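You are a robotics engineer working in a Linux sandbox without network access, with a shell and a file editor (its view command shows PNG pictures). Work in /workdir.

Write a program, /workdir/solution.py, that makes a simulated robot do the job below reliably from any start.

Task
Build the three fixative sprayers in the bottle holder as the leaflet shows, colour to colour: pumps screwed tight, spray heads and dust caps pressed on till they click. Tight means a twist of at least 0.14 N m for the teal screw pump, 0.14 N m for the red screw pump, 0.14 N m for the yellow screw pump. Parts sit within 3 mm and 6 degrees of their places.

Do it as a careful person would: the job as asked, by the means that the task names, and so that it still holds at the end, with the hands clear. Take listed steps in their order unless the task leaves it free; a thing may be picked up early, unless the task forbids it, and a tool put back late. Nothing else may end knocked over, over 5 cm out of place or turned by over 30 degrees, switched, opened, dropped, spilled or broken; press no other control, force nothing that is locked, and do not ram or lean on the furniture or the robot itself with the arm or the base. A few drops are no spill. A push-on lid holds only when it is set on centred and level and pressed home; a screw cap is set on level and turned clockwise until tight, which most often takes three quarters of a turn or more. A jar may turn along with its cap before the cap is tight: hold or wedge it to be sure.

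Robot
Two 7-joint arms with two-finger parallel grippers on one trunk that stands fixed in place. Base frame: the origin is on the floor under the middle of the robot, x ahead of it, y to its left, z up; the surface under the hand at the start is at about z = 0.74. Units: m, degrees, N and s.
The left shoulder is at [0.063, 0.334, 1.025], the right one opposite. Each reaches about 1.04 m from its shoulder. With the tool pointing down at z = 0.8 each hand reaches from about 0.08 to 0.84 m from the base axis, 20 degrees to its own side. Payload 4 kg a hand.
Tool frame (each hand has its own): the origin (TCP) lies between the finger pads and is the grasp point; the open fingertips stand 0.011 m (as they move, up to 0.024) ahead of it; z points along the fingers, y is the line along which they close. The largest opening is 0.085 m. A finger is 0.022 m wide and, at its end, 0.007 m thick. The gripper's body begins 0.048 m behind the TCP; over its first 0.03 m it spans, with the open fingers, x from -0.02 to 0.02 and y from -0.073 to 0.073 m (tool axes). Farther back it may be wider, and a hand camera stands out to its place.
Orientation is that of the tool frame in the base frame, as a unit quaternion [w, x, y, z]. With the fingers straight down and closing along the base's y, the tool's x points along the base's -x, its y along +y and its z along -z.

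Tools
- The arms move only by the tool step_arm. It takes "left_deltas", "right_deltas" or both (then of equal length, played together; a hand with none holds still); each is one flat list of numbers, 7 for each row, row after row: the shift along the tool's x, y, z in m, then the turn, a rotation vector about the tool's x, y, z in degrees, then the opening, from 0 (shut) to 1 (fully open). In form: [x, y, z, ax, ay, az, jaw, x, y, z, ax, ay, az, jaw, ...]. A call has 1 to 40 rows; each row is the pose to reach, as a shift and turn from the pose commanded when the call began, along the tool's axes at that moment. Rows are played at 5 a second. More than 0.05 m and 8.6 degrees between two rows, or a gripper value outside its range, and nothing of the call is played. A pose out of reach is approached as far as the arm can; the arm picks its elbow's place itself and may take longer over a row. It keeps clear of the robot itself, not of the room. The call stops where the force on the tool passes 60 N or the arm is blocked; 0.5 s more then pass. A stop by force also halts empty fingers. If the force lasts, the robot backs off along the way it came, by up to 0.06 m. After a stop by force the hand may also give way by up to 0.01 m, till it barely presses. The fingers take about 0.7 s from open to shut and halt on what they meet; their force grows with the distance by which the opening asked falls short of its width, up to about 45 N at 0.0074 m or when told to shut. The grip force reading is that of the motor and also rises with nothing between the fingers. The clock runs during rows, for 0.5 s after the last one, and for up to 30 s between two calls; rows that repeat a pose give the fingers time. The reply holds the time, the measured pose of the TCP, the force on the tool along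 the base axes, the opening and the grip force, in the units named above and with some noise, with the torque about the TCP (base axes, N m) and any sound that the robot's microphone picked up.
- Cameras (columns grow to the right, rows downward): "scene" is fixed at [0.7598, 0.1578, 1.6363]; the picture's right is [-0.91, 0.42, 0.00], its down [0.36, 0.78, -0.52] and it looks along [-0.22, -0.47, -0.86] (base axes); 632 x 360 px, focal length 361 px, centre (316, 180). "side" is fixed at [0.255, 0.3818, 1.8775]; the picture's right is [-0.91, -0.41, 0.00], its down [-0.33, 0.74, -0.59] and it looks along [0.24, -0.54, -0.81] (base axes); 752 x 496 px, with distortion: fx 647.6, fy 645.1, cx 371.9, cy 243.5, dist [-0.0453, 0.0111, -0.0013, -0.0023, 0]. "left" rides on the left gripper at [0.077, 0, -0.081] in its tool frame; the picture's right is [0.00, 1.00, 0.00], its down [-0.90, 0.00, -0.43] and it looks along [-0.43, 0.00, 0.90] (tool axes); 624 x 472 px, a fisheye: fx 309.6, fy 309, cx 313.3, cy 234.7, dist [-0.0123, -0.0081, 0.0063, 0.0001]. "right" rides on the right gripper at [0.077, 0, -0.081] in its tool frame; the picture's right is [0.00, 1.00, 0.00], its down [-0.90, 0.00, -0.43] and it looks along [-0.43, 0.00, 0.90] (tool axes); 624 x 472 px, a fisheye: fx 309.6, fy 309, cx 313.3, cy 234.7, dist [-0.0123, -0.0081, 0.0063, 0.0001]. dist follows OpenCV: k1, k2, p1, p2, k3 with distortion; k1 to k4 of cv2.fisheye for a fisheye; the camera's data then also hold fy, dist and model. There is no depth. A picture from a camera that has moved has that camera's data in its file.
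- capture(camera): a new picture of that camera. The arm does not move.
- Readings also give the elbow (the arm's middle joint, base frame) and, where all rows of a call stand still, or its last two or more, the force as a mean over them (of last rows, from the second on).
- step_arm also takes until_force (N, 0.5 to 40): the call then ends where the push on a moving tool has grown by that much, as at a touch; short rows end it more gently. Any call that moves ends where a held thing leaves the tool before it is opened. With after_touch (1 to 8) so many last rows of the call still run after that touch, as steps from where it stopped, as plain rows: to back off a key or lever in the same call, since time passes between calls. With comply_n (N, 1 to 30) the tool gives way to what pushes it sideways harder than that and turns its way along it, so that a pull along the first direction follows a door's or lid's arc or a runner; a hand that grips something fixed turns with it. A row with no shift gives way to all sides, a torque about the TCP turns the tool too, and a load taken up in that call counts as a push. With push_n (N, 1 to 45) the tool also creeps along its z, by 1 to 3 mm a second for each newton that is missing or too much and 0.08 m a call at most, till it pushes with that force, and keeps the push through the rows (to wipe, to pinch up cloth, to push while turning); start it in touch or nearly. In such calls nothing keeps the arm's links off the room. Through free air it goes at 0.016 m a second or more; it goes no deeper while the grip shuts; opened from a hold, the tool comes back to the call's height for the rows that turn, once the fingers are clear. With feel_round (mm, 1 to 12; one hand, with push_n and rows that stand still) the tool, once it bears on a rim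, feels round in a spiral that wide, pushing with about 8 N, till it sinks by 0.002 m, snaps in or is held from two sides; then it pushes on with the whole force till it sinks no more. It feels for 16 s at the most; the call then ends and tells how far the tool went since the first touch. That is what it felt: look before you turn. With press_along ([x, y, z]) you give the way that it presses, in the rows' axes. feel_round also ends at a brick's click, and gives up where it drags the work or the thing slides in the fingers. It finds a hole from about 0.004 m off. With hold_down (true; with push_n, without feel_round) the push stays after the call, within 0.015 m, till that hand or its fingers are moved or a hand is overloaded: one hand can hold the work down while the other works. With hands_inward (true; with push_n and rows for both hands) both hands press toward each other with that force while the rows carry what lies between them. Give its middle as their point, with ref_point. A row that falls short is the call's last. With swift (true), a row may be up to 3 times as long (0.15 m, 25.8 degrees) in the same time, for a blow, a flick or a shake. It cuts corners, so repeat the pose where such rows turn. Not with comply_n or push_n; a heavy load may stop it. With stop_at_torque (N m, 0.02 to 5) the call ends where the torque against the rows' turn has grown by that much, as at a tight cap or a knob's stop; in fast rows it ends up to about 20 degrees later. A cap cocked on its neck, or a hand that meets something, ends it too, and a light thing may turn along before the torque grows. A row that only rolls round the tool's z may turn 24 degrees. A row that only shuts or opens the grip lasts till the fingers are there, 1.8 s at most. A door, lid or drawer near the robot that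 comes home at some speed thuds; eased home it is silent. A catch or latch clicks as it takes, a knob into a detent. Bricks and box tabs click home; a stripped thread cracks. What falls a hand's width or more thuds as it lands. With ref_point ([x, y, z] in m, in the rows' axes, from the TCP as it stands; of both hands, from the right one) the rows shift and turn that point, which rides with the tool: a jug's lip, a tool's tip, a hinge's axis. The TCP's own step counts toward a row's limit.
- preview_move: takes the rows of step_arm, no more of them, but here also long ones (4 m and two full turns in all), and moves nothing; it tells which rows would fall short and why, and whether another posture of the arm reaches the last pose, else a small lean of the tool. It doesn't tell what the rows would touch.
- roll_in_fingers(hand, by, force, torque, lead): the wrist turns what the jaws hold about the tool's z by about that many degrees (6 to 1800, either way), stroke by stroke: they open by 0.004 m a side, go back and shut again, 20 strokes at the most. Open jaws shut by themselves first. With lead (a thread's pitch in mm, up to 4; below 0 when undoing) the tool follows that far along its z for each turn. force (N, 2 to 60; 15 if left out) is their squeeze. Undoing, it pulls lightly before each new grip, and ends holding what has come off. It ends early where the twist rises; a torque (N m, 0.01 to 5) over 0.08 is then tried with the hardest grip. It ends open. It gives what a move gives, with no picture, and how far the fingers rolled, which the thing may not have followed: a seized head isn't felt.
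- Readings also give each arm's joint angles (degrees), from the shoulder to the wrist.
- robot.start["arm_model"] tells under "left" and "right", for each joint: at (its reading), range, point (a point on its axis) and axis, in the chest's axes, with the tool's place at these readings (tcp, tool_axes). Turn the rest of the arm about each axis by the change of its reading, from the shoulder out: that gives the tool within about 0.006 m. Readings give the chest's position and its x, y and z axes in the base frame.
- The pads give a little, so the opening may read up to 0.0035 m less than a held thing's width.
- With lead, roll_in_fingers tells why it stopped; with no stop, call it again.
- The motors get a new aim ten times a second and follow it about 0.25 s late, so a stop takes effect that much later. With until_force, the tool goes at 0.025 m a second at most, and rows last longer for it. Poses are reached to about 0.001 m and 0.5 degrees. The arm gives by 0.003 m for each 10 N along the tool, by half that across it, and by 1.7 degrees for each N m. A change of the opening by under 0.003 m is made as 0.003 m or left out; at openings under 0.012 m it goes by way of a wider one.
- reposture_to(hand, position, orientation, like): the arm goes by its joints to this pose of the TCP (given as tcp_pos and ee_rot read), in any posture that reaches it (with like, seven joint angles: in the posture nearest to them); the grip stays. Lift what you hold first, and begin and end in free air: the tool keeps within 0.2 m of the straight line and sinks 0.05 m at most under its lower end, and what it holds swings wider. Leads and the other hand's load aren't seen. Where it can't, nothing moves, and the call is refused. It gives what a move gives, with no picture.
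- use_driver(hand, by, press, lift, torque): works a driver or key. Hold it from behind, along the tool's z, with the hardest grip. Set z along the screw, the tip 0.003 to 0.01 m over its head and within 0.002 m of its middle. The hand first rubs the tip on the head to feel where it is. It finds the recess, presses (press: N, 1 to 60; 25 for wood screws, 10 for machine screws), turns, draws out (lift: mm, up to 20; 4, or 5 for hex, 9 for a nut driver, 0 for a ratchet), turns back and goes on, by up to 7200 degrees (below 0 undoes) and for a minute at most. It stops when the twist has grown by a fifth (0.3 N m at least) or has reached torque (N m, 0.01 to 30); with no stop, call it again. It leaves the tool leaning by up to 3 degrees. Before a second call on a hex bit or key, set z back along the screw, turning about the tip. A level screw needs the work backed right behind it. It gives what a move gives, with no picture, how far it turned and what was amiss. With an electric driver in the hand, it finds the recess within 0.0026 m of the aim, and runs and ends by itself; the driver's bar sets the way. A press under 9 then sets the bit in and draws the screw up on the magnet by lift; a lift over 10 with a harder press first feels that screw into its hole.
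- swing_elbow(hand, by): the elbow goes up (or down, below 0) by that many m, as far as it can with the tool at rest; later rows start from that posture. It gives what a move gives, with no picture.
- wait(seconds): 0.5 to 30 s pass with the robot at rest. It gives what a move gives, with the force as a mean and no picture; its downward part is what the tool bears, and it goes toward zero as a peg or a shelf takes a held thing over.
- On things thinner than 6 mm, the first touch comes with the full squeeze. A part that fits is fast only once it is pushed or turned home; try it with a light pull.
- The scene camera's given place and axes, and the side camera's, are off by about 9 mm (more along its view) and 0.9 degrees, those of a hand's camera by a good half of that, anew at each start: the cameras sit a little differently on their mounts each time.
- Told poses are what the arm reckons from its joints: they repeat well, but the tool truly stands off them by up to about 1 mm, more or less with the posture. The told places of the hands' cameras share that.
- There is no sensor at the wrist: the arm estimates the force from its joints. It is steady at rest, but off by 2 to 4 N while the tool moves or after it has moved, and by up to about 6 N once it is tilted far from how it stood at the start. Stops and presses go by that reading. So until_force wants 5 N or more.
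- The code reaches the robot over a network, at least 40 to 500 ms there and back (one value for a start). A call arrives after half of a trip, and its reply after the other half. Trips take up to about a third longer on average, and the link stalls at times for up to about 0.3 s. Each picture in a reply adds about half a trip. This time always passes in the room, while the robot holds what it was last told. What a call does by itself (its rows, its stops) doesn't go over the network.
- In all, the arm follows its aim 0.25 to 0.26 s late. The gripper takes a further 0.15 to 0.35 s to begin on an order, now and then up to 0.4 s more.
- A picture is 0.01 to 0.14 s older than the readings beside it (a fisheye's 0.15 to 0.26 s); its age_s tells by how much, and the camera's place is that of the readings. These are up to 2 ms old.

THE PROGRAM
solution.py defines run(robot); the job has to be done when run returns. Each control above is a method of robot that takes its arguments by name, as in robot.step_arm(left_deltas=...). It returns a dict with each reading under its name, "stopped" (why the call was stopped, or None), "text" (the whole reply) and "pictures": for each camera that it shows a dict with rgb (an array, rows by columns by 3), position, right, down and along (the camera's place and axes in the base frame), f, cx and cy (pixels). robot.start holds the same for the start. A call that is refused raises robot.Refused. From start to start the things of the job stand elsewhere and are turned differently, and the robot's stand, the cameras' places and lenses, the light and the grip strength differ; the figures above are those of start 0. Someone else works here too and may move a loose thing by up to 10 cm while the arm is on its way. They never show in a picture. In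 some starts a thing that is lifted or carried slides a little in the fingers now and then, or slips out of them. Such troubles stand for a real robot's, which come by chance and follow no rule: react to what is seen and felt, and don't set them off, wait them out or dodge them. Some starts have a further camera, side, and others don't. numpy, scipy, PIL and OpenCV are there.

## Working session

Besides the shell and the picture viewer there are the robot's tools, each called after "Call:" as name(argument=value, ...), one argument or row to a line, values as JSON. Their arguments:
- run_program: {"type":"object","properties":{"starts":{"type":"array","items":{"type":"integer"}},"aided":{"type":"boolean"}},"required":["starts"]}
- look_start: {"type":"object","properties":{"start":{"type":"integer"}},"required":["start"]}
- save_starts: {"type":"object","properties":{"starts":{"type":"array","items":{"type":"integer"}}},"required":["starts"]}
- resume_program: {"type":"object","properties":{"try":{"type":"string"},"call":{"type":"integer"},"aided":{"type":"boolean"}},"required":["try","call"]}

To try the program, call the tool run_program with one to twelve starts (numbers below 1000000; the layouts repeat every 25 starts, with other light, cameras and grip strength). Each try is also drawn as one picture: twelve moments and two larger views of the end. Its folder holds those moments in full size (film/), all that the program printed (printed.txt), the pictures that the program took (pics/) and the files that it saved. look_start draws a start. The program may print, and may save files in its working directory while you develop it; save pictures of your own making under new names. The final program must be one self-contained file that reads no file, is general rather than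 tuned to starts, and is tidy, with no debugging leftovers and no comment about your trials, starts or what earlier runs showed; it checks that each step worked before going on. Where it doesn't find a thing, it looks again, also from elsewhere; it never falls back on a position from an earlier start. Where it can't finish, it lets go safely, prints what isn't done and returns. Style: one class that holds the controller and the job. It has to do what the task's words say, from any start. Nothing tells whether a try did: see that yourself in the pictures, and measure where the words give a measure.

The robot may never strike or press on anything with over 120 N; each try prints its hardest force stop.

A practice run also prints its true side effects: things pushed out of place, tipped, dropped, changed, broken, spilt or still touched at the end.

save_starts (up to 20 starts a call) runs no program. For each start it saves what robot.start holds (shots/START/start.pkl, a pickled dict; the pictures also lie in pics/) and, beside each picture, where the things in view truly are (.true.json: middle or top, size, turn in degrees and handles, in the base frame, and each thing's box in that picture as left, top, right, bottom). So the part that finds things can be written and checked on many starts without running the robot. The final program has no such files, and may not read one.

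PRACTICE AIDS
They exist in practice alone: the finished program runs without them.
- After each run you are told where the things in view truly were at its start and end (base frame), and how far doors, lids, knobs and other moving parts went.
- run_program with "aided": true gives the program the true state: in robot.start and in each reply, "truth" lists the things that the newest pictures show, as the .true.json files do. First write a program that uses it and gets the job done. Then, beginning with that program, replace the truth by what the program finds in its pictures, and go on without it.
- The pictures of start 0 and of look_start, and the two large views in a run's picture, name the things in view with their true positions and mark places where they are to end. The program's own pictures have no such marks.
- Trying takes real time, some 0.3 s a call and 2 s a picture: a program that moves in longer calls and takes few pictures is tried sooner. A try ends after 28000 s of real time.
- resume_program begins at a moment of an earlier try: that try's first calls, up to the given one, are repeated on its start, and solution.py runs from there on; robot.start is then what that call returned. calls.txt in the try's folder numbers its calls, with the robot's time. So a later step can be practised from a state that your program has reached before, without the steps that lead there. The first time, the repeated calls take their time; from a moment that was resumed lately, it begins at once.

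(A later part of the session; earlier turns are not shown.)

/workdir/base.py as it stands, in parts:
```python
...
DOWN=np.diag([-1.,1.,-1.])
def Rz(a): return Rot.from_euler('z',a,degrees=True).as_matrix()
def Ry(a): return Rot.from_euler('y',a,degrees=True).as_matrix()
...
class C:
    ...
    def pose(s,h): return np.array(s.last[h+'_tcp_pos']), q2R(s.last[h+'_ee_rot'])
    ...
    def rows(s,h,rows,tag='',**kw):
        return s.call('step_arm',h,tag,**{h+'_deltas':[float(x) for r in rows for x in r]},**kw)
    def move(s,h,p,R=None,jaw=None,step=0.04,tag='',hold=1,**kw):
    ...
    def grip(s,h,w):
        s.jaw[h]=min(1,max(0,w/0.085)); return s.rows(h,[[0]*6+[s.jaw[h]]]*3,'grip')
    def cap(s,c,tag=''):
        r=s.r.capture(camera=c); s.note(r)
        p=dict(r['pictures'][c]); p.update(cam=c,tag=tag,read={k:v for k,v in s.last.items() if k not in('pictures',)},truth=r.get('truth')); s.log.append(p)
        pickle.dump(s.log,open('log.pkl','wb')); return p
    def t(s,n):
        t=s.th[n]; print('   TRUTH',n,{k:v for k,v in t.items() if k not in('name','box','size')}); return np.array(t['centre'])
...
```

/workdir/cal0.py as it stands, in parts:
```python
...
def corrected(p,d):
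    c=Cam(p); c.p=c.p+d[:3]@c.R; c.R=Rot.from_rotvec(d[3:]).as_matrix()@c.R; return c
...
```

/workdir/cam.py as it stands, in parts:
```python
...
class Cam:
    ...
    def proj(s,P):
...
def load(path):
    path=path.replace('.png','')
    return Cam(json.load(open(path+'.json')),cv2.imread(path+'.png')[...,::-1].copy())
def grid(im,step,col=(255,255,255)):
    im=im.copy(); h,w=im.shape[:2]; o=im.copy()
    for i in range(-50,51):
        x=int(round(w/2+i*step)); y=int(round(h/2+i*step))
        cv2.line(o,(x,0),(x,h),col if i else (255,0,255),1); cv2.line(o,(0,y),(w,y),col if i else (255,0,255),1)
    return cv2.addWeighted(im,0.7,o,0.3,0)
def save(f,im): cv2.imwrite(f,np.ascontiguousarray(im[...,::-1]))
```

```bash
cd /workdir; python3 - <<'E'
import pickle
from cal0 import *
L=pickle.load(open('runs/005_start4/log.pkl','rb')); d,g=pickle.load(open('cal4.pkl','rb'))
def plane(c,o,a,hu,hv,res=0.00012):
    o=np.array(o);a=np.array(a)/np.linalg.norm(a); v=o-c.p; b=np.cross(a,v); b/=np.linalg.norm(b)
    U,V=np.meshgrid(np.arange(hu,-hu,-res),np.arange(-hv,hv,res),indexing='ij')
    uv=c.proj(o+U[...,None]*a+V[...,None]*b).astype(np.float32)
    return grid(cv2.remap(c.rgb,uv[...,0],uv[...,1],cv2.INTER_CUBIC),0.005/res)
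def ld(n):
    j=json.load(open(n+'.json')); j['rgb']=cv2.imread(n+'.png')[...,::-1].copy(); return corrected(j,d)
a=ld('runs/004_start4/pics/018_right'); 
ims=[plane(a,(0.461,-0.346,0.753),(0.961,-0.277,0.035),0.065,0.025),plane(corrected(L[11],d),(0.461,-0.346,0.753),(0.961,-0.277,0.035),0.065,0.025),plane(corrected(L[1],d),(0.461,-0.346,0.753),(0.961,-0.277,0.035),0.065,0.025),
 plane(ld('runs/004_start4/pics/011_right'),(0.76,-0.648,0.753),(0.03,1,0.035),0.065,0.025)]
save('m1.png',np.hstack(ims))
E
```

```text
(no output)
```

View /workdir/m1.png

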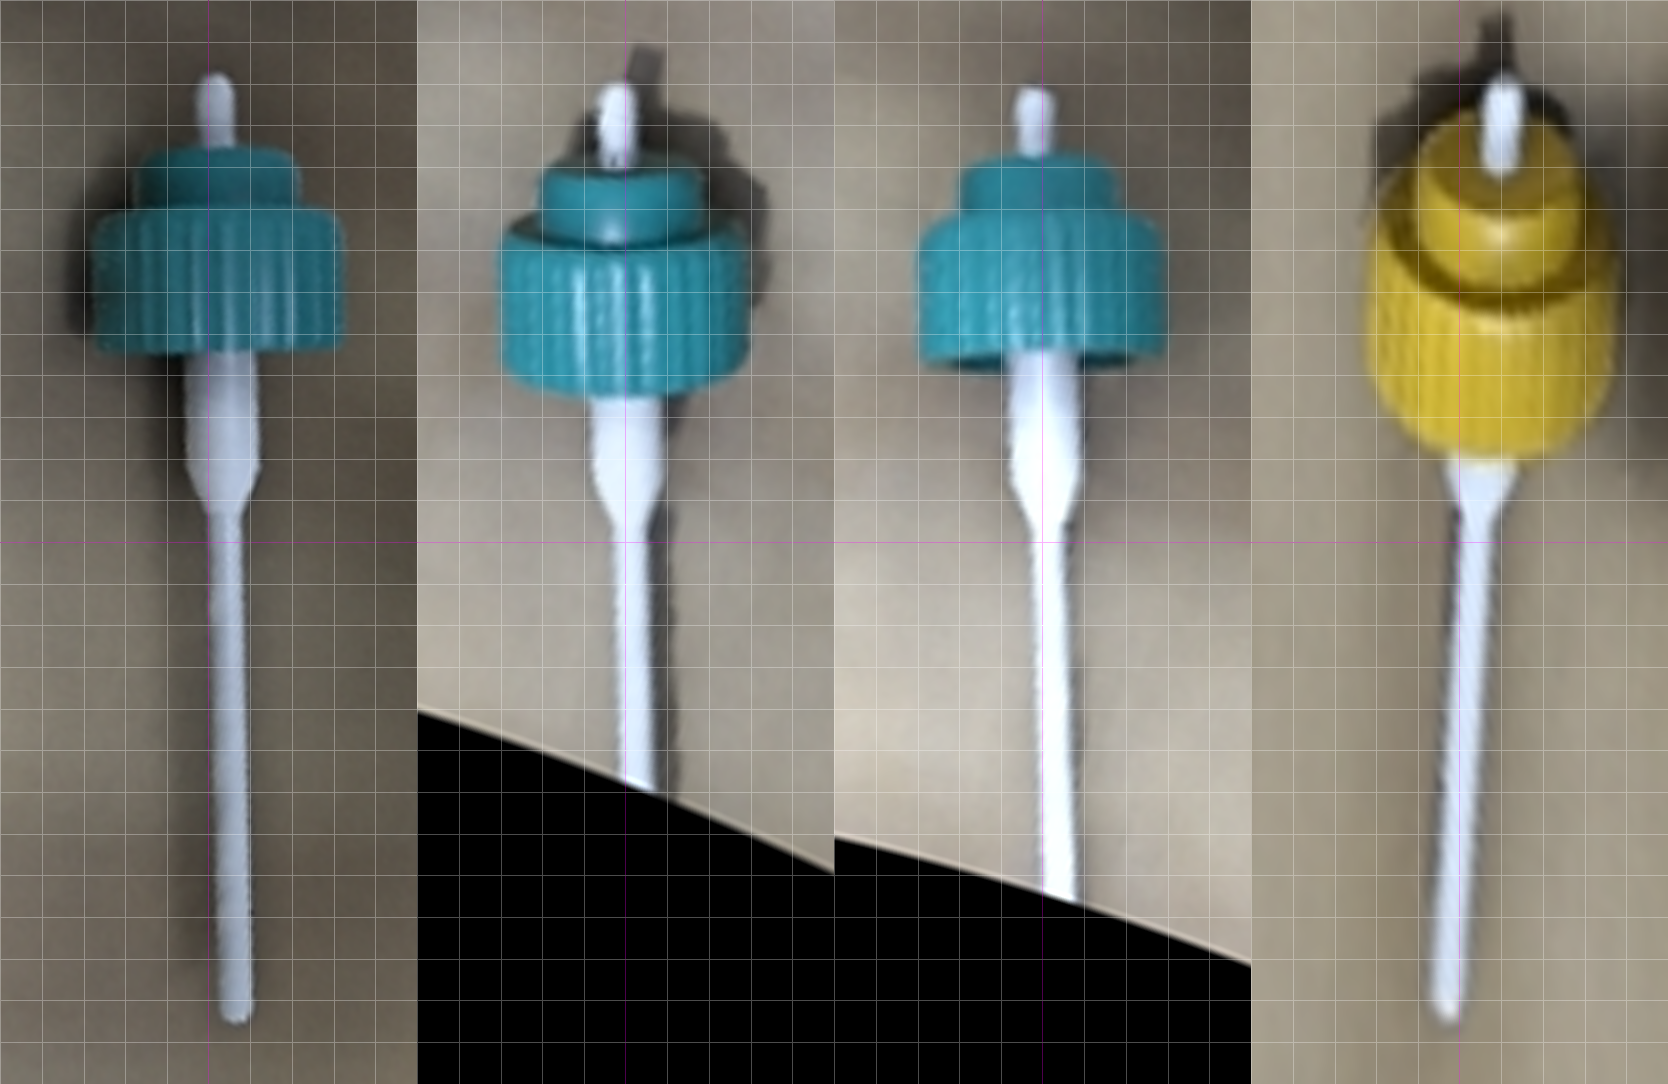

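```bash
cd /workdir; cat base.py > solution.py; cat >> solution.py <<'E'
def run(robot):
    c=C(robot); h='right'
    c.move('left',[0.40,0.30,1.05],DOWN)
    S={'teal':np.array([0.5988,-0.254]),'red':np.array([0.5988,-0.339]),'yellow':np.array([0.5988,-0.424])}
    for col,yaw in (('teal',130),('yellow',130),('red',120)):
        n=f'small {col} bottle'; p=c.t(n); R=Rz(yaw)@DOWN
        c.move(h,[p[0],p[1],0.92],R,jaw=0.8); c.move(h,[p[0],p[1],0.825],R); c.grip(h,0.034); c.cap(h,'bottle'); c.t(n)
        c.move(h,[p[0],p[1],0.97],R); R=Rz(90)@DOWN
        c.move(h,[*S[col],0.97],R); c.move(h,[*S[col],0.87],R); c.cap(h,'bottle'); c.t(n)
        c.move(h,[*S[col],0.81],R,until_force=8); c.cap(h,'bottle'); c.t(n)
        c.grip(h,0.06); c.move(h,[*S[col],0.93],R); c.cap(h,'placed'); c.t(n)
    n='teal screw pump'; p=c.t(n); a=np.array([0.965,-0.26,0.0]); a/=np.linalg.norm(a)
    col=p+0.031*a; col[2]=0.7545
    phi=np.radians(55); z=-a*np.cos(phi)+np.array([0,0,-np.sin(phi)]); y=np.cross([0,0,1],a); 
    R=np.c_[np.cross(y,z),y,z]
    if R[2,0]<0: R=R@Rz(180)
    tcp=col-0.016*z
    print(R)
    c.move(h,tcp+[0,0,0.22],R,jaw=0.55); c.move(h,tcp+[0,0,0.03],R); c.cap(h,'pump')
    c.move(h,tcp,R,until_force=8); c.grip(h,0.0); c.cap(h,'pump'); c.t(n)
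    p0,R0=c.pose(h); al=R0.T@a; cl=R0.T@(col-p0); print(al,cl)
    c.move(h,tcp+[0,0,0.24],R); c.cap(h,'pump'); c.t(n)
E
```

```text
(no output)
```

Call:
run_program(
  starts=[4],
  aided=true,
)

```text
start 4: the program ran to its end; ended at 69 s after 48 calls; force stops 0; side effects: spray teal pump is still touched; picture: runs/006_start4/film.png
truly, at the start (base frame, m): small teal bottle middle [0.487, -0.008, 0.796], turned 8.0 degrees; small red bottle middle [0.67, -0.014, 0.796], turned 56.0 degrees; small yellow bottle middle [0.543, -0.075, 0.796], turned 111.0 degrees; teal screw pump middle [0.461, -0.346, 0.753], turned -116.0 degrees; teal spray head middle [0.691, -0.254, 0.748], turned -159.0 degrees; teal dust cap middle [0.517, -0.413, 0.754], turned 53.0 degrees; red screw pump middle [0.647, -0.479, 0.753], turned 117.0 degrees; red spray head middle [0.722, -0.303, 0.748], turned -37.0 degrees; red dust cap middle [0.475, -0.482, 0.754], turned 29.0 degrees; yellow screw pump middle [0.76, -0.648, 0.753], turned -6.0 degrees; yellow spray head middle [0.529, -0.464, 0.748], turned -105.0 degrees; yellow dust cap middle [0.376, -0.566, 0.754], turned 21.0 degrees; red hand rest stick middle [0.634, 0.071, 0.758], turned 0.0 degrees; pump stand middle [0.63, -0.608, 0.786], turned 0.0 degrees; dust trough middle [0.634, 0.128, 0.763], turned 0.0 degrees; grey batten rest middle [0.635, 0.16, 0.749], turned -90.0 degrees
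truly, at the end (base frame, m): small teal bottle middle [0.599, -0.254, 0.804], turned -32.0 degrees; small red bottle middle [0.599, -0.34, 0.804], turned 26.0 degrees; small yellow bottle middle [0.599, -0.425, 0.804], turned 72.0 degrees; teal screw pump middle [0.461, -0.345, 0.992], turned -114.0 degrees; teal spray head middle [0.691, -0.254, 0.748], turned -159.0 degrees; teal dust cap middle [0.517, -0.413, 0.754], turned 53.0 degrees; red screw pump middle [0.647, -0.479, 0.753], turned 117.0 degrees; red spray head middle [0.722, -0.303, 0.748], turned -37.0 degrees; red dust cap middle [0.475, -0.482, 0.754], turned 29.0 degrees; yellow screw pump middle [0.76, -0.648, 0.753], turned -6.0 degrees; yellow spray head middle [0.529, -0.464, 0.748], turned -105.0 degrees; yellow dust cap middle [0.376, -0.566, 0.754], turned 21.0 degrees; pump stand middle [0.63, -0.608, 0.786], turned 0.0 degrees; ledge rail middle [0.634, 0.245, 0.766], turned 0.0 degrees; top rail middle [0.634, 0.188, 0.759], turned 0.0 degrees; easel base middle [0.61, 0.45, 0.755], turned -90.0 degrees
0.9719] F [-0.1, -1.0, -2.0] T [0.23, -0.08, -0.03] w 0.0389 23.8 q [6, 34, 12, 73, -7, 74, -84] None []
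 r 51.7 [0.5987, -0.3375, 0.8701] F [-0.9, -2.0, -2.0] T [0.27, -0.15, -0.09] w 0.0389 23.5 q [5, 40, 11, 82, -9, 59, -82] None []
   TRUTH small red bottle {'centre': [0.598, -0.338, 0.84], 'yaw': 26.0, 'tilt': 0, 'foot_top_z': [0.784, 0.896]}
 r 54.2 [0.5989, -0.3394, 0.8342] F [-1.1, -1.1, -0.2] T [0.15, -0.11, 0.15] w 0.0389 23.7 q [5, 43, 11, 84, -10, 54, -81] stopped in row 2 (right hand): the force on the tool changed by as much as was asked; the commanded pose now lies on the row's line, as far along as the tool got ["stopped in row 2 (right hand): the force on the tool changed by as much as was asked; the commanded pose now lies on the row's line, as far along as the tool got"]
   TRUTH small red bottle {'centre': [0.598, -0.34, 0.804], 'yaw': 26.0, 'tilt': 0, 'foot_top_z': [0.748, 0.86]}
grip r 55.9 [0.5989, -0.3393, 0.8341] F [-0.7, -0.8, -1.2] T [0.1, -0.12, 0.16] w 0.0601 0.0 q [6, 43, 11, 84, -10, 54, -82] None []
 r 57.4 [0.5984, -0.3389, 0.9302] F [-0.7, -0.7, 0.0] T [0.21, -0.26, -0.13] w 0.0601 0.1 q [6, 36, 13, 77, -8, 67, -83] None []
   TRUTH small red bottle {'centre': [0.599, -0.34, 0.804], 'yaw': 26.0, 'tilt': 0, 'foot_top_z': [0.748, 0.86]}
   TRUTH teal screw pump {'centre': [0.461, -0.346, 0.753], 'yaw': -116.0, 'tilt': 88, 'foot_top_z': [0.733, 0.773]}
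[[-0.79094654  0.26015288 -0.55382673]
 [ 0.21310477  0.96556744  0.14921756]
 [ 0.57357644 -0.         -0.81915204]]
 r 61.0 [0.5002, -0.3559, 0.9881] F [-1.4, -1.5, -0.9] T [0.35, -0.18, -0.12] w 0.0473 0.1 q [9, 50, 38, 56, -24, 116, -172] None []
 r 62.8 [0.4992, -0.3565, 0.7969] F [-2.5, -2.8, 0.8] T [0.39, -0.4, -0.26] w 0.0473 0.1 q [9, 63, 36, 68, -29, 94, -167] None []
 r 64.8 [0.5, -0.357, 0.7678] F [-1.4, -2.0, 0.8] T [0.26, -0.27, 0.11] w 0.0473 0.0 q [9, 66, 35, 68, -30, 92, -168] None []
grip r 66.6 [0.5001, -0.357, 0.7681] F [-1.5, -1.8, 1.0] T [0.27, -0.29, 0.09] w 0.0288 49.4 q [9, 66, 35, 68, -30, 92, -168] None []
   TRUTH teal screw pump {'centre': [0.461, -0.346, 0.753], 'yaw': -115.0, 'tilt': 88, 'foot_top_z': [0.733, 0.773]}
[-0.81953699  0.00218582 -0.57302212] [8.95899426e-05 5.06653942e-04 1.66539012e-02]
 r 68.9 [0.4996, -0.3564, 1.0072] F [-2.0, -1.6, -1.1] T [0.36, -0.29, -0.18] w 0.0288 50.0 q [5, 48, 31, 54, -20, 118, -175] None []
   TRUTH teal screw pump {'centre': [0.461, -0.345, 0.992], 'yaw': -114.0, 'tilt': 88, 'foot_top_z': [0.973, 1.012]}
```

```bash
cd /workdir; tail -3 runs/006_start4/calls.txt; cat base.py > solution.py; cat >> solution.py <<'E'
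def run(robot):
    c=C(robot); h='right'; c.jaw[h]=0
    n='teal screw pump'; b='small teal bottle'
    al=np.array([-0.8195,0.0,-0.573]); cl=np.array([0,0,0.0166])
    R=Rz(15)@Ry(-55)@DOWN; print(R@al)
    S=np.array([0.599,-0.254])
    def at(z): return np.array([*S,z])-R@cl
    c.move(h,at(1.0),R); c.cap(h,'ins'); p=c.t(n); c.t(b)
    c.move(h,at(0.955),R); c.cap(h,'ins'); p=c.t(n)
    c.move(h,at(0.885),R,until_force=6); c.cap(h,'ins'); p=c.t(n)
    c.move(h,at(0.85),R,until_force=6); c.cap(h,'ins'); p=c.t(n); c.t(b)
    c.grip(h,0.05); c.cap(h,'ins'); p=c.t(n)
    p0,R0=c.pose(h); c.move(h,p0-0.05*R0[:,2]+[0,0,0.02]); c.cap(h,'ins'); p=c.t(n)
    c.move(h,[*S,0.97],Rz(90)@DOWN); c.move(h,[*S,0.92],Rz(90)@DOWN);c.cap(h,'ins'); p=c.t(n); c.t(b)
E
```

```text
46 66.6 s capture
47 68.9 s step_arm
48 69.0 s capture
```

Call:
resume_program(
  try="runs/006_start4",
  call=47,
  aided=true,
)

```text
start 4: the program ran to its end; ended at 90 s after 15 calls; force stops 0; side effects: none; picture: runs/007_start4/film.png
truly, at the start (base frame, m): small teal bottle middle [0.487, -0.008, 0.796], turned 8.0 degrees; small red bottle middle [0.67, -0.014, 0.796], turned 56.0 degrees; small yellow bottle middle [0.543, -0.075, 0.796], turned 111.0 degrees; teal screw pump middle [0.461, -0.346, 0.753], turned -116.0 degrees; teal spray head middle [0.691, -0.254, 0.748], turned -159.0 degrees; teal dust cap middle [0.517, -0.413, 0.754], turned 53.0 degrees; red screw pump middle [0.647, -0.479, 0.753], turned 117.0 degrees; red spray head middle [0.722, -0.303, 0.748], turned -37.0 degrees; red dust cap middle [0.475, -0.482, 0.754], turned 29.0 degrees; yellow screw pump middle [0.76, -0.648, 0.753], turned -6.0 degrees; yellow spray head middle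 [0.529, -0.464, 0.748], turned -105.0 degrees; yellow dust cap middle [0.376, -0.566, 0.754], turned 21.0 degrees; red hand rest stick middle [0.634, 0.071, 0.758], turned 0.0 degrees; pump stand middle [0.63, -0.608, 0.786], turned 0.0 degrees; dust trough middle [0.634, 0.128, 0.763], turned 0.0 degrees; grey batten rest middle [0.635, 0.16, 0.749], turned -90.0 degrees
truly, at the end (base frame, m): small teal bottle middle [0.599, -0.254, 0.804], turned -31.0 degrees; small red bottle middle [0.599, -0.34, 0.804], turned 26.0 degrees; small yellow bottle middle [0.599, -0.425, 0.804], turned 72.0 degrees; teal screw pump middle [0.599, -0.254, 0.829], turned -150.0 degrees; teal spray head middle [0.691, -0.254, 0.748], turned -159.0 degrees; teal dust cap middle [0.517, -0.413, 0.754], turned 53.0 degrees; red screw pump middle [0.647, -0.479, 0.753], turned 117.0 degrees; red spray head middle [0.722, -0.303, 0.748], turned -37.0 degrees; red dust cap middle [0.475, -0.482, 0.754], turned 29.0 degrees; yellow screw pump middle [0.76, -0.648, 0.753], turned -6.0 degrees; yellow spray head middle [0.529, -0.464, 0.748], turned -105.0 degrees; yellow dust cap middle [0.376, -0.566, 0.754], turned 21.0 degrees; sprayer leaflet middle [0.883, -0.34, 0.873], turned -90.0 degrees; red hand rest stick middle [0.634, 0.071, 0.758], turned 0.0 degrees; ledge rail middle [0.634, 0.245, 0.766], turned 0.0 degrees; pump stand middle [0.63, -0.608, 0.786], turned 0.0 degrees
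 -0.08, -0.05] w 0.0288 49.6 q [-45, 23, -59, 129, -26, -18, -137] None []
   TRUTH teal screw pump {'centre': [0.6, -0.253, 0.969], 'yaw': -150.0, 'tilt': 2, 'foot_top_z': [0.912, 1.026]}
   TRUTH small teal bottle {'centre': [0.599, -0.254, 0.804], 'yaw': -32.0, 'tilt': 0, 'foot_top_z': [0.748, 0.86]}
 r 76.3 [0.5852, -0.2569, 0.9636] F [-1.0, -1.7, 1.0] T [-0.02, -0.12, 0.06] w 0.0288 49.3 q [-40, 31, -56, 133, -24, -30, -136] None []
   TRUTH teal screw pump {'centre': [0.599, -0.253, 0.923], 'yaw': -150.0, 'tilt': 2, 'foot_top_z': [0.866, 0.98]}
 r 80.0 [0.586, -0.2578, 0.8947] F [-1.2, -0.4, 1.4] T [0.02, -0.07, 0.08] w 0.0288 49.7 q [-35, 45, -52, 136, -18, -46, -135] None []
   TRUTH teal screw pump {'centre': [0.599, -0.254, 0.854], 'yaw': -150.0, 'tilt': 2, 'foot_top_z': [0.797, 0.911]}
 r 81.9 [0.5867, -0.2579, 0.8702] F [-1.2, -1.3, 3.4] T [-0.12, 0.08, 0.09] w 0.0288 49.7 q [-34, 50, -50, 137, -15, -51, -134] stopped in row 1 (right hand): the force on the tool changed by as much as was asked; the commanded pose now lies on the row's line, as far along as the tool got ["stopped in row 1 (right hand): the force on the tool changed by as much as was asked; the commanded pose now lies on the row's line, as far along as the tool got"]
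   TRUTH teal screw pump {'centre': [0.599, -0.255, 0.829], 'yaw': -150.0, 'tilt': 0, 'foot_top_z': [0.773, 0.886]}
   TRUTH small teal bottle {'centre': [0.599, -0.254, 0.804], 'yaw': -31.0, 'tilt': 0, 'foot_top_z': [0.748, 0.86]}
grip r 83.9 [0.5867, -0.2579, 0.8702] F [-0.9, -1.2, 2.2] T [-0.08, 0.04, 0.1] w 0.0504 0.0 q [-34, 50, -50, 137, -15, -50, -134] None []
   TRUTH teal screw pump {'centre': [0.599, -0.254, 0.829], 'yaw': -150.0, 'tilt': 0, 'foot_top_z': [0.773, 0.885]}
 r 85.1 [0.5462, -0.2686, 0.9188] F [-2.3, -0.5, 0.8] T [-0.09, -0.17, -0.12] w 0.0504 0.2 q [-41, 39, -56, 142, -18, -44, -137] None []
   TRUTH teal screw pump {'centre': [0.599, -0.254, 0.829], 'yaw': -150.0, 'tilt': 0, 'foot_top_z': [0.773, 0.885]}
 r 88.5 [0.5993, -0.2543, 0.9707] F [-0.5, -1.4, -0.4] T [0.19, -0.14, 0.01] w 0.0504 0.1 q [-3, 36, -20, 71, 12, 74, -107] None []
 r 89.7 [0.5987, -0.2535, 0.9198] F [-0.9, -1.3, -0.8] T [0.23, -0.14, -0.05] w 0.0504 0.2 q [-2, 39, -18, 76, 13, 67, -108] None []
   TRUTH teal screw pump {'centre': [0.599, -0.254, 0.829], 'yaw': -150.0, 'tilt': 0, 'foot_top_z': [0.773, 0.885]}
   TRUTH small teal bottle {'centre': [0.599, -0.254, 0.804], 'yaw': -31.0, 'tilt': 0, 'foot_top_z': [0.748, 0.86]}
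```

```bash
cd /workdir; cat > vw.py <<'E'
import pickle, numpy as np, cv2, sys
def M(ims,cols):
    ims=list(ims)+[ims[0]*0]*(-len(ims)%cols)
    return np.vstack([np.hstack(ims[i:i+cols]) for i in range(0,len(ims),cols)])
def view(items,out='m1.png',cols=3,scale=1,crop=None):
    ims=[]
    for run,idx in items:
        L=pickle.load(open(run+'/log.pkl','rb'))
        for i in (idx if idx is not None else range(len(L))):
            im=L[i]['rgb'][...,::-1]
            if crop: im=im[crop[1]:crop[3],crop[0]:crop[2]]
            im=cv2.resize(im,None,fx=scale,fy=scale,interpolation=cv2.INTER_CUBIC if scale>1 else cv2.INTER_AREA).copy()
            cv2.putText(im,f"{i} {L[i]['tag']}",(4,16),0,.5,(0,255,255),1); ims.append(im)
    cv2.imwrite(out,M(ims,cols))
E
python3 -c "
from vw import *
view([('runs/006_start4',[0,1,7,12,13]),('runs/007_start4',[0,1,2,3,4,5,6])],cols=4,scale=1.3,crop=(150,90,480,400))"; tail -3 runs/007_start4/calls.txt
```

```text
60 88.5 s step_arm
61 89.7 s step_arm
62 89.7 s capture
```

View /workdir/m1.png

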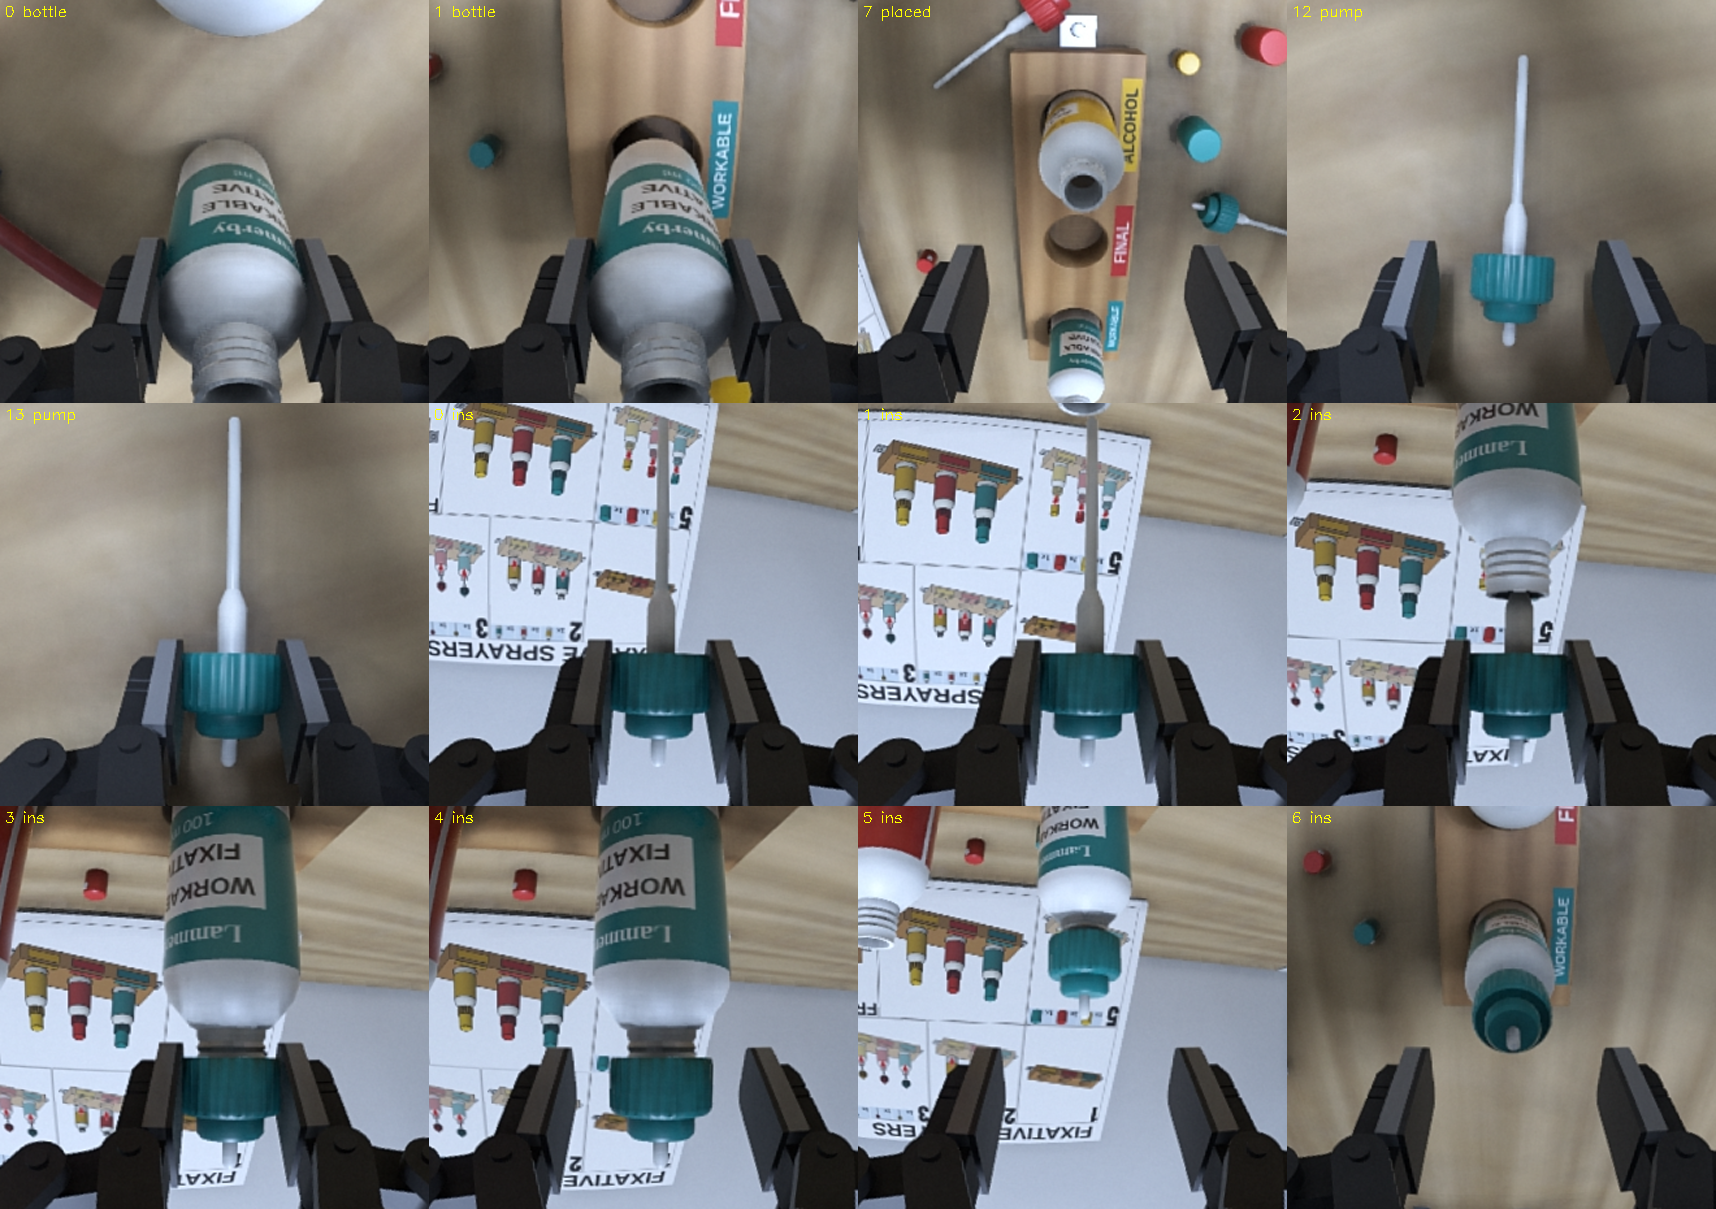

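```bash
cd /workdir; cat base.py > solution.py; cat >> solution.py <<'E'
def run(robot):
    c=C(robot); h='right'; c.jaw[h]=0.6
    n='teal screw pump'; b='small teal bottle'
    S=np.array([0.599,-0.254])
    c.move(h,[*S,0.92],Rz(250)@DOWN); c.move(h,[*S,0.877],Rz(250)@DOWN); c.move(h,[*S,0.877],Rz(250)@DOWN)
    c.grip(h,0.024)
    for k in range(7):
        c.rows(h,[[0,0,0.0003*i/3,0,0,10*i,c.jaw[h]] for i in (1,2,3,3,3)],'turn'); c.cap(h); c.t(n); c.t(b)
    c.grip(h,0.05)
    p=c.pose(h)[0]; c.move(h,[*S,0.877],Rz(250)@DOWN @Rz(60));c.move(h,[*S,0.877],Rz(250)@DOWN)
    c.grip(h,0.024)
    for k in range(7):
        c.rows(h,[[0,0,0.0003*i/3,0,0,10*i,c.jaw[h]] for i in (1,2,3,3,3)],'turn'); c.cap(h); c.t(n); c.t(b)
E
```

```text
(no output)
```

Call:
resume_program(
  try="runs/007_start4",
  call=61,
  aided=true,
)

```text
start 4: the program ran to its end; ended at 132 s after 36 calls; force stops 0; side effects: spray teal pump is still touched; picture: runs/008_start4/film.png
truly, at the start (base frame, m): small teal bottle middle [0.487, -0.008, 0.796], turned 8.0 degrees; small red bottle middle [0.67, -0.014, 0.796], turned 56.0 degrees; small yellow bottle middle [0.543, -0.075, 0.796], turned 111.0 degrees; teal screw pump middle [0.461, -0.346, 0.753], turned -116.0 degrees; teal spray head middle [0.691, -0.254, 0.748], turned -159.0 degrees; teal dust cap middle [0.517, -0.413, 0.754], turned 53.0 degrees; red screw pump middle [0.647, -0.479, 0.753], turned 117.0 degrees; red spray head middle [0.722, -0.303, 0.748], turned -37.0 degrees; red dust cap middle [0.475, -0.482, 0.754], turned 29.0 degrees; yellow screw pump middle [0.76, -0.648, 0.753], turned -6.0 degrees; yellow spray head middle [0.529, -0.464, 0.748], turned -105.0 degrees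; yellow dust cap middle [0.376, -0.566, 0.754], turned 21.0 degrees; red hand rest stick middle [0.634, 0.071, 0.758], turned 0.0 degrees; pump stand middle [0.63, -0.608, 0.786], turned 0.0 degrees; dust trough middle [0.634, 0.128, 0.763], turned 0.0 degrees; grey batten rest middle [0.635, 0.16, 0.749], turned -90.0 degrees
truly, at the end (base frame, m): small teal bottle middle [0.599, -0.254, 0.804], turned 150.0 degrees; small red bottle middle [0.599, -0.34, 0.804], turned 26.0 degrees; small yellow bottle middle [0.599, -0.425, 0.804], turned 72.0 degrees; teal screw pump middle [0.6, -0.254, 0.827], turned 149.0 degrees; teal spray head middle [0.691, -0.254, 0.748], turned -159.0 degrees; teal dust cap middle [0.517, -0.413, 0.754], turned 53.0 degrees; red screw pump middle [0.647, -0.479, 0.753], turned 117.0 degrees; red spray head middle [0.722, -0.303, 0.748], turned -37.0 degrees; red dust cap middle [0.475, -0.482, 0.754], turned 29.0 degrees; yellow screw pump middle [0.76, -0.648, 0.753], turned -6.0 degrees; yellow spray head middle [0.529, -0.464, 0.748], turned -105.0 degrees; yellow dust cap middle [0.376, -0.566, 0.754], turned 21.0 degrees; sprayer leaflet middle [0.883, -0.34, 0.873], turned -90.0 degrees; red hand rest stick middle [0.634, 0.071, 0.758], turned 0.0 degrees; pump stand middle [0.63, -0.608, 0.786], turned 0.0 degrees; ledge rail middle [0.634, 0.245, 0.766], turned 0.0 degrees
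.15, -0.03] w 0.0288 24.3 q [-17, 50, -48, 79, 38, 68, 5] None []
   TRUTH teal screw pump {'centre': [0.598, -0.255, 0.829], 'yaw': -30.0, 'tilt': 0, 'foot_top_z': [0.772, 0.885]}
   TRUTH small teal bottle {'centre': [0.598, -0.255, 0.804], 'yaw': -179.0, 'tilt': 0, 'foot_top_z': [0.748, 0.86]}
turn r 124.1 [0.5996, -0.2546, 0.8767] F [-0.4, -2.9, 1.2] T [0.32, 0.0, -0.02] w 0.0283 24.3 q [-14, 48, -42, 79, 32, 66, -21] None []
   TRUTH teal screw pump {'centre': [0.599, -0.255, 0.828], 'yaw': -60.0, 'tilt': 0, 'foot_top_z': [0.772, 0.885]}
   TRUTH small teal bottle {'centre': [0.599, -0.255, 0.804], 'yaw': 163.0, 'tilt': 0, 'foot_top_z': [0.748, 0.86]}
turn r 125.7 [0.5995, -0.2545, 0.8766] F [-0.8, -2.9, 1.6] T [0.09, -0.19, -0.05] w 0.0283 23.9 q [-11, 45, -35, 79, 27, 63, -48] None []
   TRUTH teal screw pump {'centre': [0.599, -0.254, 0.828], 'yaw': -91.0, 'tilt': 0, 'foot_top_z': [0.772, 0.885]}
   TRUTH small teal bottle {'centre': [0.599, -0.254, 0.804], 'yaw': 155.0, 'tilt': 0, 'foot_top_z': [0.748, 0.86]}
turn r 127.4 [0.5995, -0.2542, 0.8764] F [-0.9, -2.0, 2.9] T [0.24, -0.2, 0.06] w 0.0283 24.4 q [-7, 44, -26, 79, 20, 62, -73] None []
   TRUTH teal screw pump {'centre': [0.599, -0.254, 0.828], 'yaw': -121.0, 'tilt': 1, 'foot_top_z': [0.772, 0.885]}
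   TRUTH small teal bottle {'centre': [0.599, -0.254, 0.804], 'yaw': 153.0, 'tilt': 1, 'foot_top_z': [0.748, 0.86]}
turn r 129.0 [0.5995, -0.2543, 0.8761] F [-1.2, -2.1, 1.8] T [0.06, -0.14, 0.01] w 0.0283 24.0 q [-3, 42, -19, 80, 15, 60, -99] None []
   TRUTH teal screw pump {'centre': [0.599, -0.254, 0.828], 'yaw': -151.0, 'tilt': 0, 'foot_top_z': [0.771, 0.884]}
   TRUTH small teal bottle {'centre': [0.599, -0.254, 0.804], 'yaw': 153.0, 'tilt': 1, 'foot_top_z': [0.748, 0.86]}
turn r 130.6 [0.5997, -0.2542, 0.8758] F [-0.7, -0.8, 2.4] T [-0.2, -0.33, 0.04] w 0.0283 24.0 q [1, 41, -12, 80, 9, 60, -125] None []
   TRUTH teal screw pump {'centre': [0.599, -0.254, 0.828], 'yaw': 179.0, 'tilt': 1, 'foot_top_z': [0.771, 0.884]}
   TRUTH small teal bottle {'centre': [0.599, -0.254, 0.804], 'yaw': 152.0, 'tilt': 1, 'foot_top_z': [0.748, 0.86]}
turn r 132.3 [0.5994, -0.2541, 0.8756] F [-0.8, -1.4, 2.2] T [-0.01, -0.21, -0.01] w 0.0283 23.9 q [6, 40, -3, 80, 2, 59, -150] None []
   TRUTH teal screw pump {'centre': [0.6, -0.254, 0.827], 'yaw': 149.0, 'tilt': 1, 'foot_top_z': [0.771, 0.884]}
   TRUTH small teal bottle {'centre': [0.599, -0.254, 0.804], 'yaw': 150.0, 'tilt': 0, 'foot_top_z': [0.748, 0.86]}
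```

```bash
cd /workdir; cat base.py > solution.py; cat >> solution.py <<'E'
def run(robot):
    c=C(robot); h='right'; c.jaw[h]=0.6
    n='teal screw pump'; b='small teal bottle'
    S=np.array([0.5994,-0.254])
    for rep in range(2):
        c.grip(h,0.05)
        c.move(h,[*S,0.876],Rz(150)@DOWN); c.move(h,[*S,0.876],Rz(260)@DOWN); c.move(h,[*S,0.876],Rz(260)@DOWN)
        c.grip(h,0.0)
        c.rows(h,[[0,0,0,0,0,0,c.jaw[h]]]*8,'push',push_n=12)
        for k in range(7):
            c.rows(h,[[0,0,0,0,0,5*i,c.jaw[h]] for i in (1,2,3,4,5,6,6,6)],'turn',push_n=12)
            c.cap(h); print([(c.th[x]['yaw'],c.th[x]['tilt'],c.th[x]['centre']) for x in (n,b)])
E
```

```text
(no output)
```

Call:
resume_program(
  try="runs/008_start4",
  call=96,
  aided=true,
)

```text
start 4: the program ran to its end; ended at 191 s after 40 calls; force stops 0; side effects: spray teal pump is still touched; picture: runs/009_start4/film.png
truly, at the start (base frame, m): small teal bottle middle [0.487, -0.008, 0.796], turned 8.0 degrees; small red bottle middle [0.67, -0.014, 0.796], turned 56.0 degrees; small yellow bottle middle [0.543, -0.075, 0.796], turned 111.0 degrees; teal screw pump middle [0.461, -0.346, 0.753], turned -116.0 degrees; teal spray head middle [0.691, -0.254, 0.748], turned -159.0 degrees; teal dust cap middle [0.517, -0.413, 0.754], turned 53.0 degrees; red screw pump middle [0.647, -0.479, 0.753], turned 117.0 degrees; red spray head middle [0.722, -0.303, 0.748], turned -37.0 degrees; red dust cap middle [0.475, -0.482, 0.754], turned 29.0 degrees; yellow screw pump middle [0.76, -0.648, 0.753], turned -6.0 degrees; yellow spray head middle [0.529, -0.464, 0.748], turned -105.0 degrees; yellow dust cap middle [0.376, -0.566, 0.754], turned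 21.0 degrees; red hand rest stick middle [0.634, 0.071, 0.758], turned 0.0 degrees; pump stand middle [0.63, -0.608, 0.786], turned 0.0 degrees; dust trough middle [0.634, 0.128, 0.763], turned 0.0 degrees; grey batten rest middle [0.635, 0.16, 0.749], turned -90.0 degrees
truly, at the end (base frame, m): small teal bottle middle [0.6, -0.254, 0.804], turned 146.0 degrees; small red bottle middle [0.599, -0.34, 0.804], turned 26.0 degrees; small yellow bottle middle [0.599, -0.425, 0.804], turned 72.0 degrees; teal screw pump middle [0.6, -0.254, 0.824], turned 90.0 degrees; teal spray head middle [0.691, -0.254, 0.748], turned -159.0 degrees; teal dust cap middle [0.517, -0.413, 0.754], turned 53.0 degrees; red screw pump middle [0.647, -0.479, 0.753], turned 117.0 degrees; red spray head middle [0.722, -0.303, 0.748], turned -37.0 degrees; red dust cap middle [0.475, -0.482, 0.754], turned 29.0 degrees; yellow screw pump middle [0.76, -0.648, 0.753], turned -6.0 degrees; yellow spray head middle [0.529, -0.464, 0.748], turned -105.0 degrees; yellow dust cap middle [0.376, -0.566, 0.754], turned 21.0 degrees; sprayer leaflet middle [0.883, -0.34, 0.873], turned -90.0 degrees; red hand rest stick middle [0.634, 0.071, 0.758], turned 0.0 degrees; pump stand middle [0.63, -0.608, 0.786], turned 0.0 degrees; ledge rail middle [0.634, 0.245, 0.766], turned 0.0 degrees
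-31.0, 0, [0.6, -0.254, 0.826]), (148.0, 0, [0.6, -0.254, 0.804])]
turn r 161.6 [0.6005, -0.2536, 0.8741] F [-1.8, 0.2, 11.5] T [0.06, 0.09, 0.06] w 0.0283 49.5 q [8, 41, 1, 80, 0, 59, -137] None []
[(-60.0, 0, [0.6, -0.254, 0.825]), (148.0, 0, [0.6, -0.254, 0.804])]
grip r 163.7 [0.6003, -0.2541, 0.8742] F [-0.2, -0.3, -0.5] T [0.1, -0.09, 0.04] w 0.0504 0.1 q [8, 41, 1, 80, 0, 59, -137] None []
 r 167.0 [0.5984, -0.2547, 0.8681] F [-1.1, -1.8, -1.0] T [0.12, -0.12, -0.04] w 0.0504 0.0 q [-6, 44, -24, 80, 19, 60, -52] None []
 r 170.7 [0.5994, -0.2537, 0.8762] F [0.5, -0.8, 0.0] T [0.14, -0.07, 0.06] w 0.0504 0.1 q [-18, 51, -51, 78, 41, 69, 43] None []
 r 171.7 [0.5993, -0.2537, 0.8759] F [0.5, -0.9, 0.0] T [0.17, -0.06, 0.07] w 0.0504 0.1 q [-18, 51, -51, 78, 40, 69, 43] None []
grip r 173.4 [0.5994, -0.2541, 0.8759] F [-0.6, -0.6, -0.2] T [0.15, -0.23, 0.1] w 0.0288 49.4 q [-18, 51, -51, 79, 40, 69, 43] None []
push r 175.6 [0.6004, -0.2544, 0.8753] F [-2.7, -1.9, 12.6] T [0.09, -0.11, 0.11] w 0.0283 49.5 q [-18, 51, -51, 78, 40, 69, 43] None []
turn r 177.7 [0.6009, -0.2543, 0.8751] F [-2.2, -2.9, 11.4] T [0.11, -0.05, -0.06] w 0.0283 49.4 q [-15, 48, -44, 79, 34, 66, 17] None []
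[(-90.0, 0, [0.6, -0.255, 0.825]), (148.0, 0, [0.6, -0.255, 0.804])]
turn r 179.9 [0.6009, -0.2543, 0.8746] F [-2.4, -1.9, 11.4] T [0.09, 0.0, 0.01] w 0.0283 50.1 q [-11, 46, -36, 79, 28, 63, -8] None []
[(-120.0, 0, [0.6, -0.254, 0.825]), (147.0, 0, [0.6, -0.254, 0.804])]
turn r 182.2 [0.6008, -0.2545, 0.8743] F [-2.3, -2.9, 11.3] T [0.04, -0.16, 0.04] w 0.0283 50.0 q [-7, 44, -27, 79, 21, 61, -34] None []
[(-150.0, 0, [0.6, -0.254, 0.825]), (147.0, 0, [0.6, -0.254, 0.804])]
turn r 184.4 [0.601, -0.2546, 0.8743] F [-3.2, -2.7, 10.9] T [0.13, -0.24, 0.13] w 0.0283 49.5 q [-2, 42, -19, 80, 15, 60, -59] None []
[(-180.0, 0, [0.6, -0.254, 0.824]), (147.0, 0, [0.6, -0.254, 0.804])]
turn r 186.7 [0.6008, -0.2547, 0.874] F [-4.0, -3.8, 12.7] T [0.27, -0.06, 0.07] w 0.0283 50.0 q [2, 41, -10, 80, 8, 60, -84] None []
[(150.0, 0, [0.6, -0.254, 0.824]), (146.0, 0, [0.6, -0.254, 0.804])]
turn r 189.0 [0.6003, -0.2547, 0.8736] F [-3.5, -1.4, 12.3] T [0.06, 0.1, 0.14] w 0.0283 49.6 q [7, 41, -2, 80, 2, 59, -109] None []
[(120.0, 0, [0.6, -0.254, 0.824]), (146.0, 0, [0.6, -0.254, 0.804])]
turn r 191.2 [0.6004, -0.2546, 0.8734] F [-3.4, -1.6, 11.9] T [0.11, -0.04, 0.06] w 0.0283 50.1 q [12, 41, 7, 80, -5, 59, -134] None []
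[(90.0, 0, [0.6, -0.254, 0.824]), (146.0, 0, [0.6, -0.254, 0.804])]
```

```bash
cd /workdir; cut -c1-330 runs/009_start4/printed.txt | head -20
```

```text
grip r 134.0 [0.5995, -0.2541, 0.8746] F [-0.3, -1.6, -0.2] T [0.27, -0.15, 0.07] w 0.0496 0.1 q [6, 41, -3, 80, 2, 60, -150] None []
 r 137.6 [0.5993, -0.2538, 0.876] F [-0.7, -1.1, 0.9] T [0.12, -0.1, 0.1] w 0.0496 0.0 q [-10, 45, -32, 79, 25, 63, -56] None []
 r 141.1 [0.5993, -0.2536, 0.8761] F [-1.4, -1.1, -0.2] T [0.04, -0.33, 0.02] w 0.0496 0.0 q [-20, 54, -57, 79, 45, 72, 40] None []
 r 142.1 [0.5986, -0.2546, 0.8759] F [-1.1, -1.2, -0.2] T [0.09, -0.19, 0.02] w 0.0496 0.0 q [-20, 54, -57, 79, 45, 72, 40] None []
grip r 143.8 [0.5991, -0.255, 0.8763] F [-1.1, -1.3, -0.1] T [0.06, -0.19, -0.02] w 0.0283 49.6 q [-20, 53, -57, 79, 45, 72, 40] None []
push r 146.0 [0.5995, -0.2547, 0.8764] F [-3.9, -2.6, 11.8] T [0.05, -0.01, 0.01] w 0.0283 49.6 q [-20, 53, -57, 79, 45, 72, 40] None []
turn r 148.2 [0.5993, -0.2545, 0.8761] F [-3.6, -1.4, 11.7] T [0.18, 0.04, 0.04] w 0.0283 49.7 q [-17, 50, -49, 79, 39, 69, 14] None []
[(119.0, 0, [0.599, -0.254, 0.827]), (150.0, 0, [0.599, -0.254, 0.804])]
turn r 150.4 [0.5994, -0.2542, 0.8757] F [-2.9, -2.0, 11.6] T [0.22, 0.07, 0.08] w 0.0283 49.7 q [-14, 48, -42, 79, 33, 66, -12] None []
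[(89.0, 0, [0.6, -0.254, 0.827]), (149.0, 0, [0.599, -0.254, 0.804])]
turn r 152.7 [0.5997, -0.254, 0.8754] F [-4.2, -1.1, 11.3] T [0.2, -0.13, 0.15] w 0.0283 49.6 q [-10, 45, -33, 79, 26, 63, -37] None []
[(59.0, 0, [0.6, -0.254, 0.827]), (149.0, 0, [0.6, -0.254, 0.804])]
turn r 154.9 [0.6, -0.254, 0.8752] F [-3.7, -0.8, 12.0] T [0.21, 0.14, 0.0] w 0.0283 49.4 q [-6, 43, -25, 79, 20, 61, -62] None []
[(29.0, 0, [0.6, -0.254, 0.826]), (149.0, 0, [0.6, -0.254, 0.804])]
turn r 157.1 [0.6002, -0.2539, 0.8749] F [-3.4, -0.8, 12.4] T [0.01, 0.0, 0.04] w 0.0283 49.5 q [-1, 42, -16, 79, 13, 60, -88] None []
[(-1.0, 0, [0.6, -0.254, 0.826]), (149.0, 0, [0.6, -0.254, 0.804])]
turn r 159.4 [0.6003, -0.2536, 0.8744] F [-3.7, -0.9, 11.8] T [0.25, -0.02, 0.0] w 0.0283 49.8 q [4, 41, -8, 80, 6, 59, -112] None []
[(-31.0, 0, [0.6, -0.254, 0.826]), (148.0, 0, [0.6, -0.254, 0.804])]
turn r 161.6 [0.6005, -0.2536, 0.8741] F [-1.8, 0.2, 11.5] T [0.06, 0.09, 0.06] w 0.0283 49.5 q [8, 41, 1, 80, 0, 59, -137] None []
[(-60.0, 0, [0.6, -0.254, 0.825]), (148.0, 0, [0.6, -0.254, 0.804])]
```

```bash
cd /workdir; cat base.py > solution.py; cat >> solution.py <<'E'
def run(robot):
    c=C(robot); h='right'; c.jaw[h]=0.6
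    n='teal screw pump'; b='small teal bottle'
    S=np.array([0.600,-0.254])
    for rep,push in enumerate((12,30)):
        c.grip(h,0.05)
        c.move(h,[*S,0.873],Rz(150)@DOWN); c.move(h,[*S,0.873],Rz(260)@DOWN); c.move(h,[*S,0.873],Rz(260)@DOWN)
        c.grip(h,0.0)
        c.rows(h,[[0,0,0,0,0,0,c.jaw[h]]]*8,'push',push_n=push)
        for k in range(7 if rep==0 else 4):
            c.rows(h,[[0,0,0,0,0,(5 if rep==0 else 2.5)*i,c.jaw[h]] for i in (1,2,3,4,5,6,6,6)],'turn',push_n=push)
            c.cap(h); print([(c.th[x]['yaw'],c.th[x]['tilt'],c.th[x]['centre']) for x in (n,b)])
E
```

```text
(no output)
```

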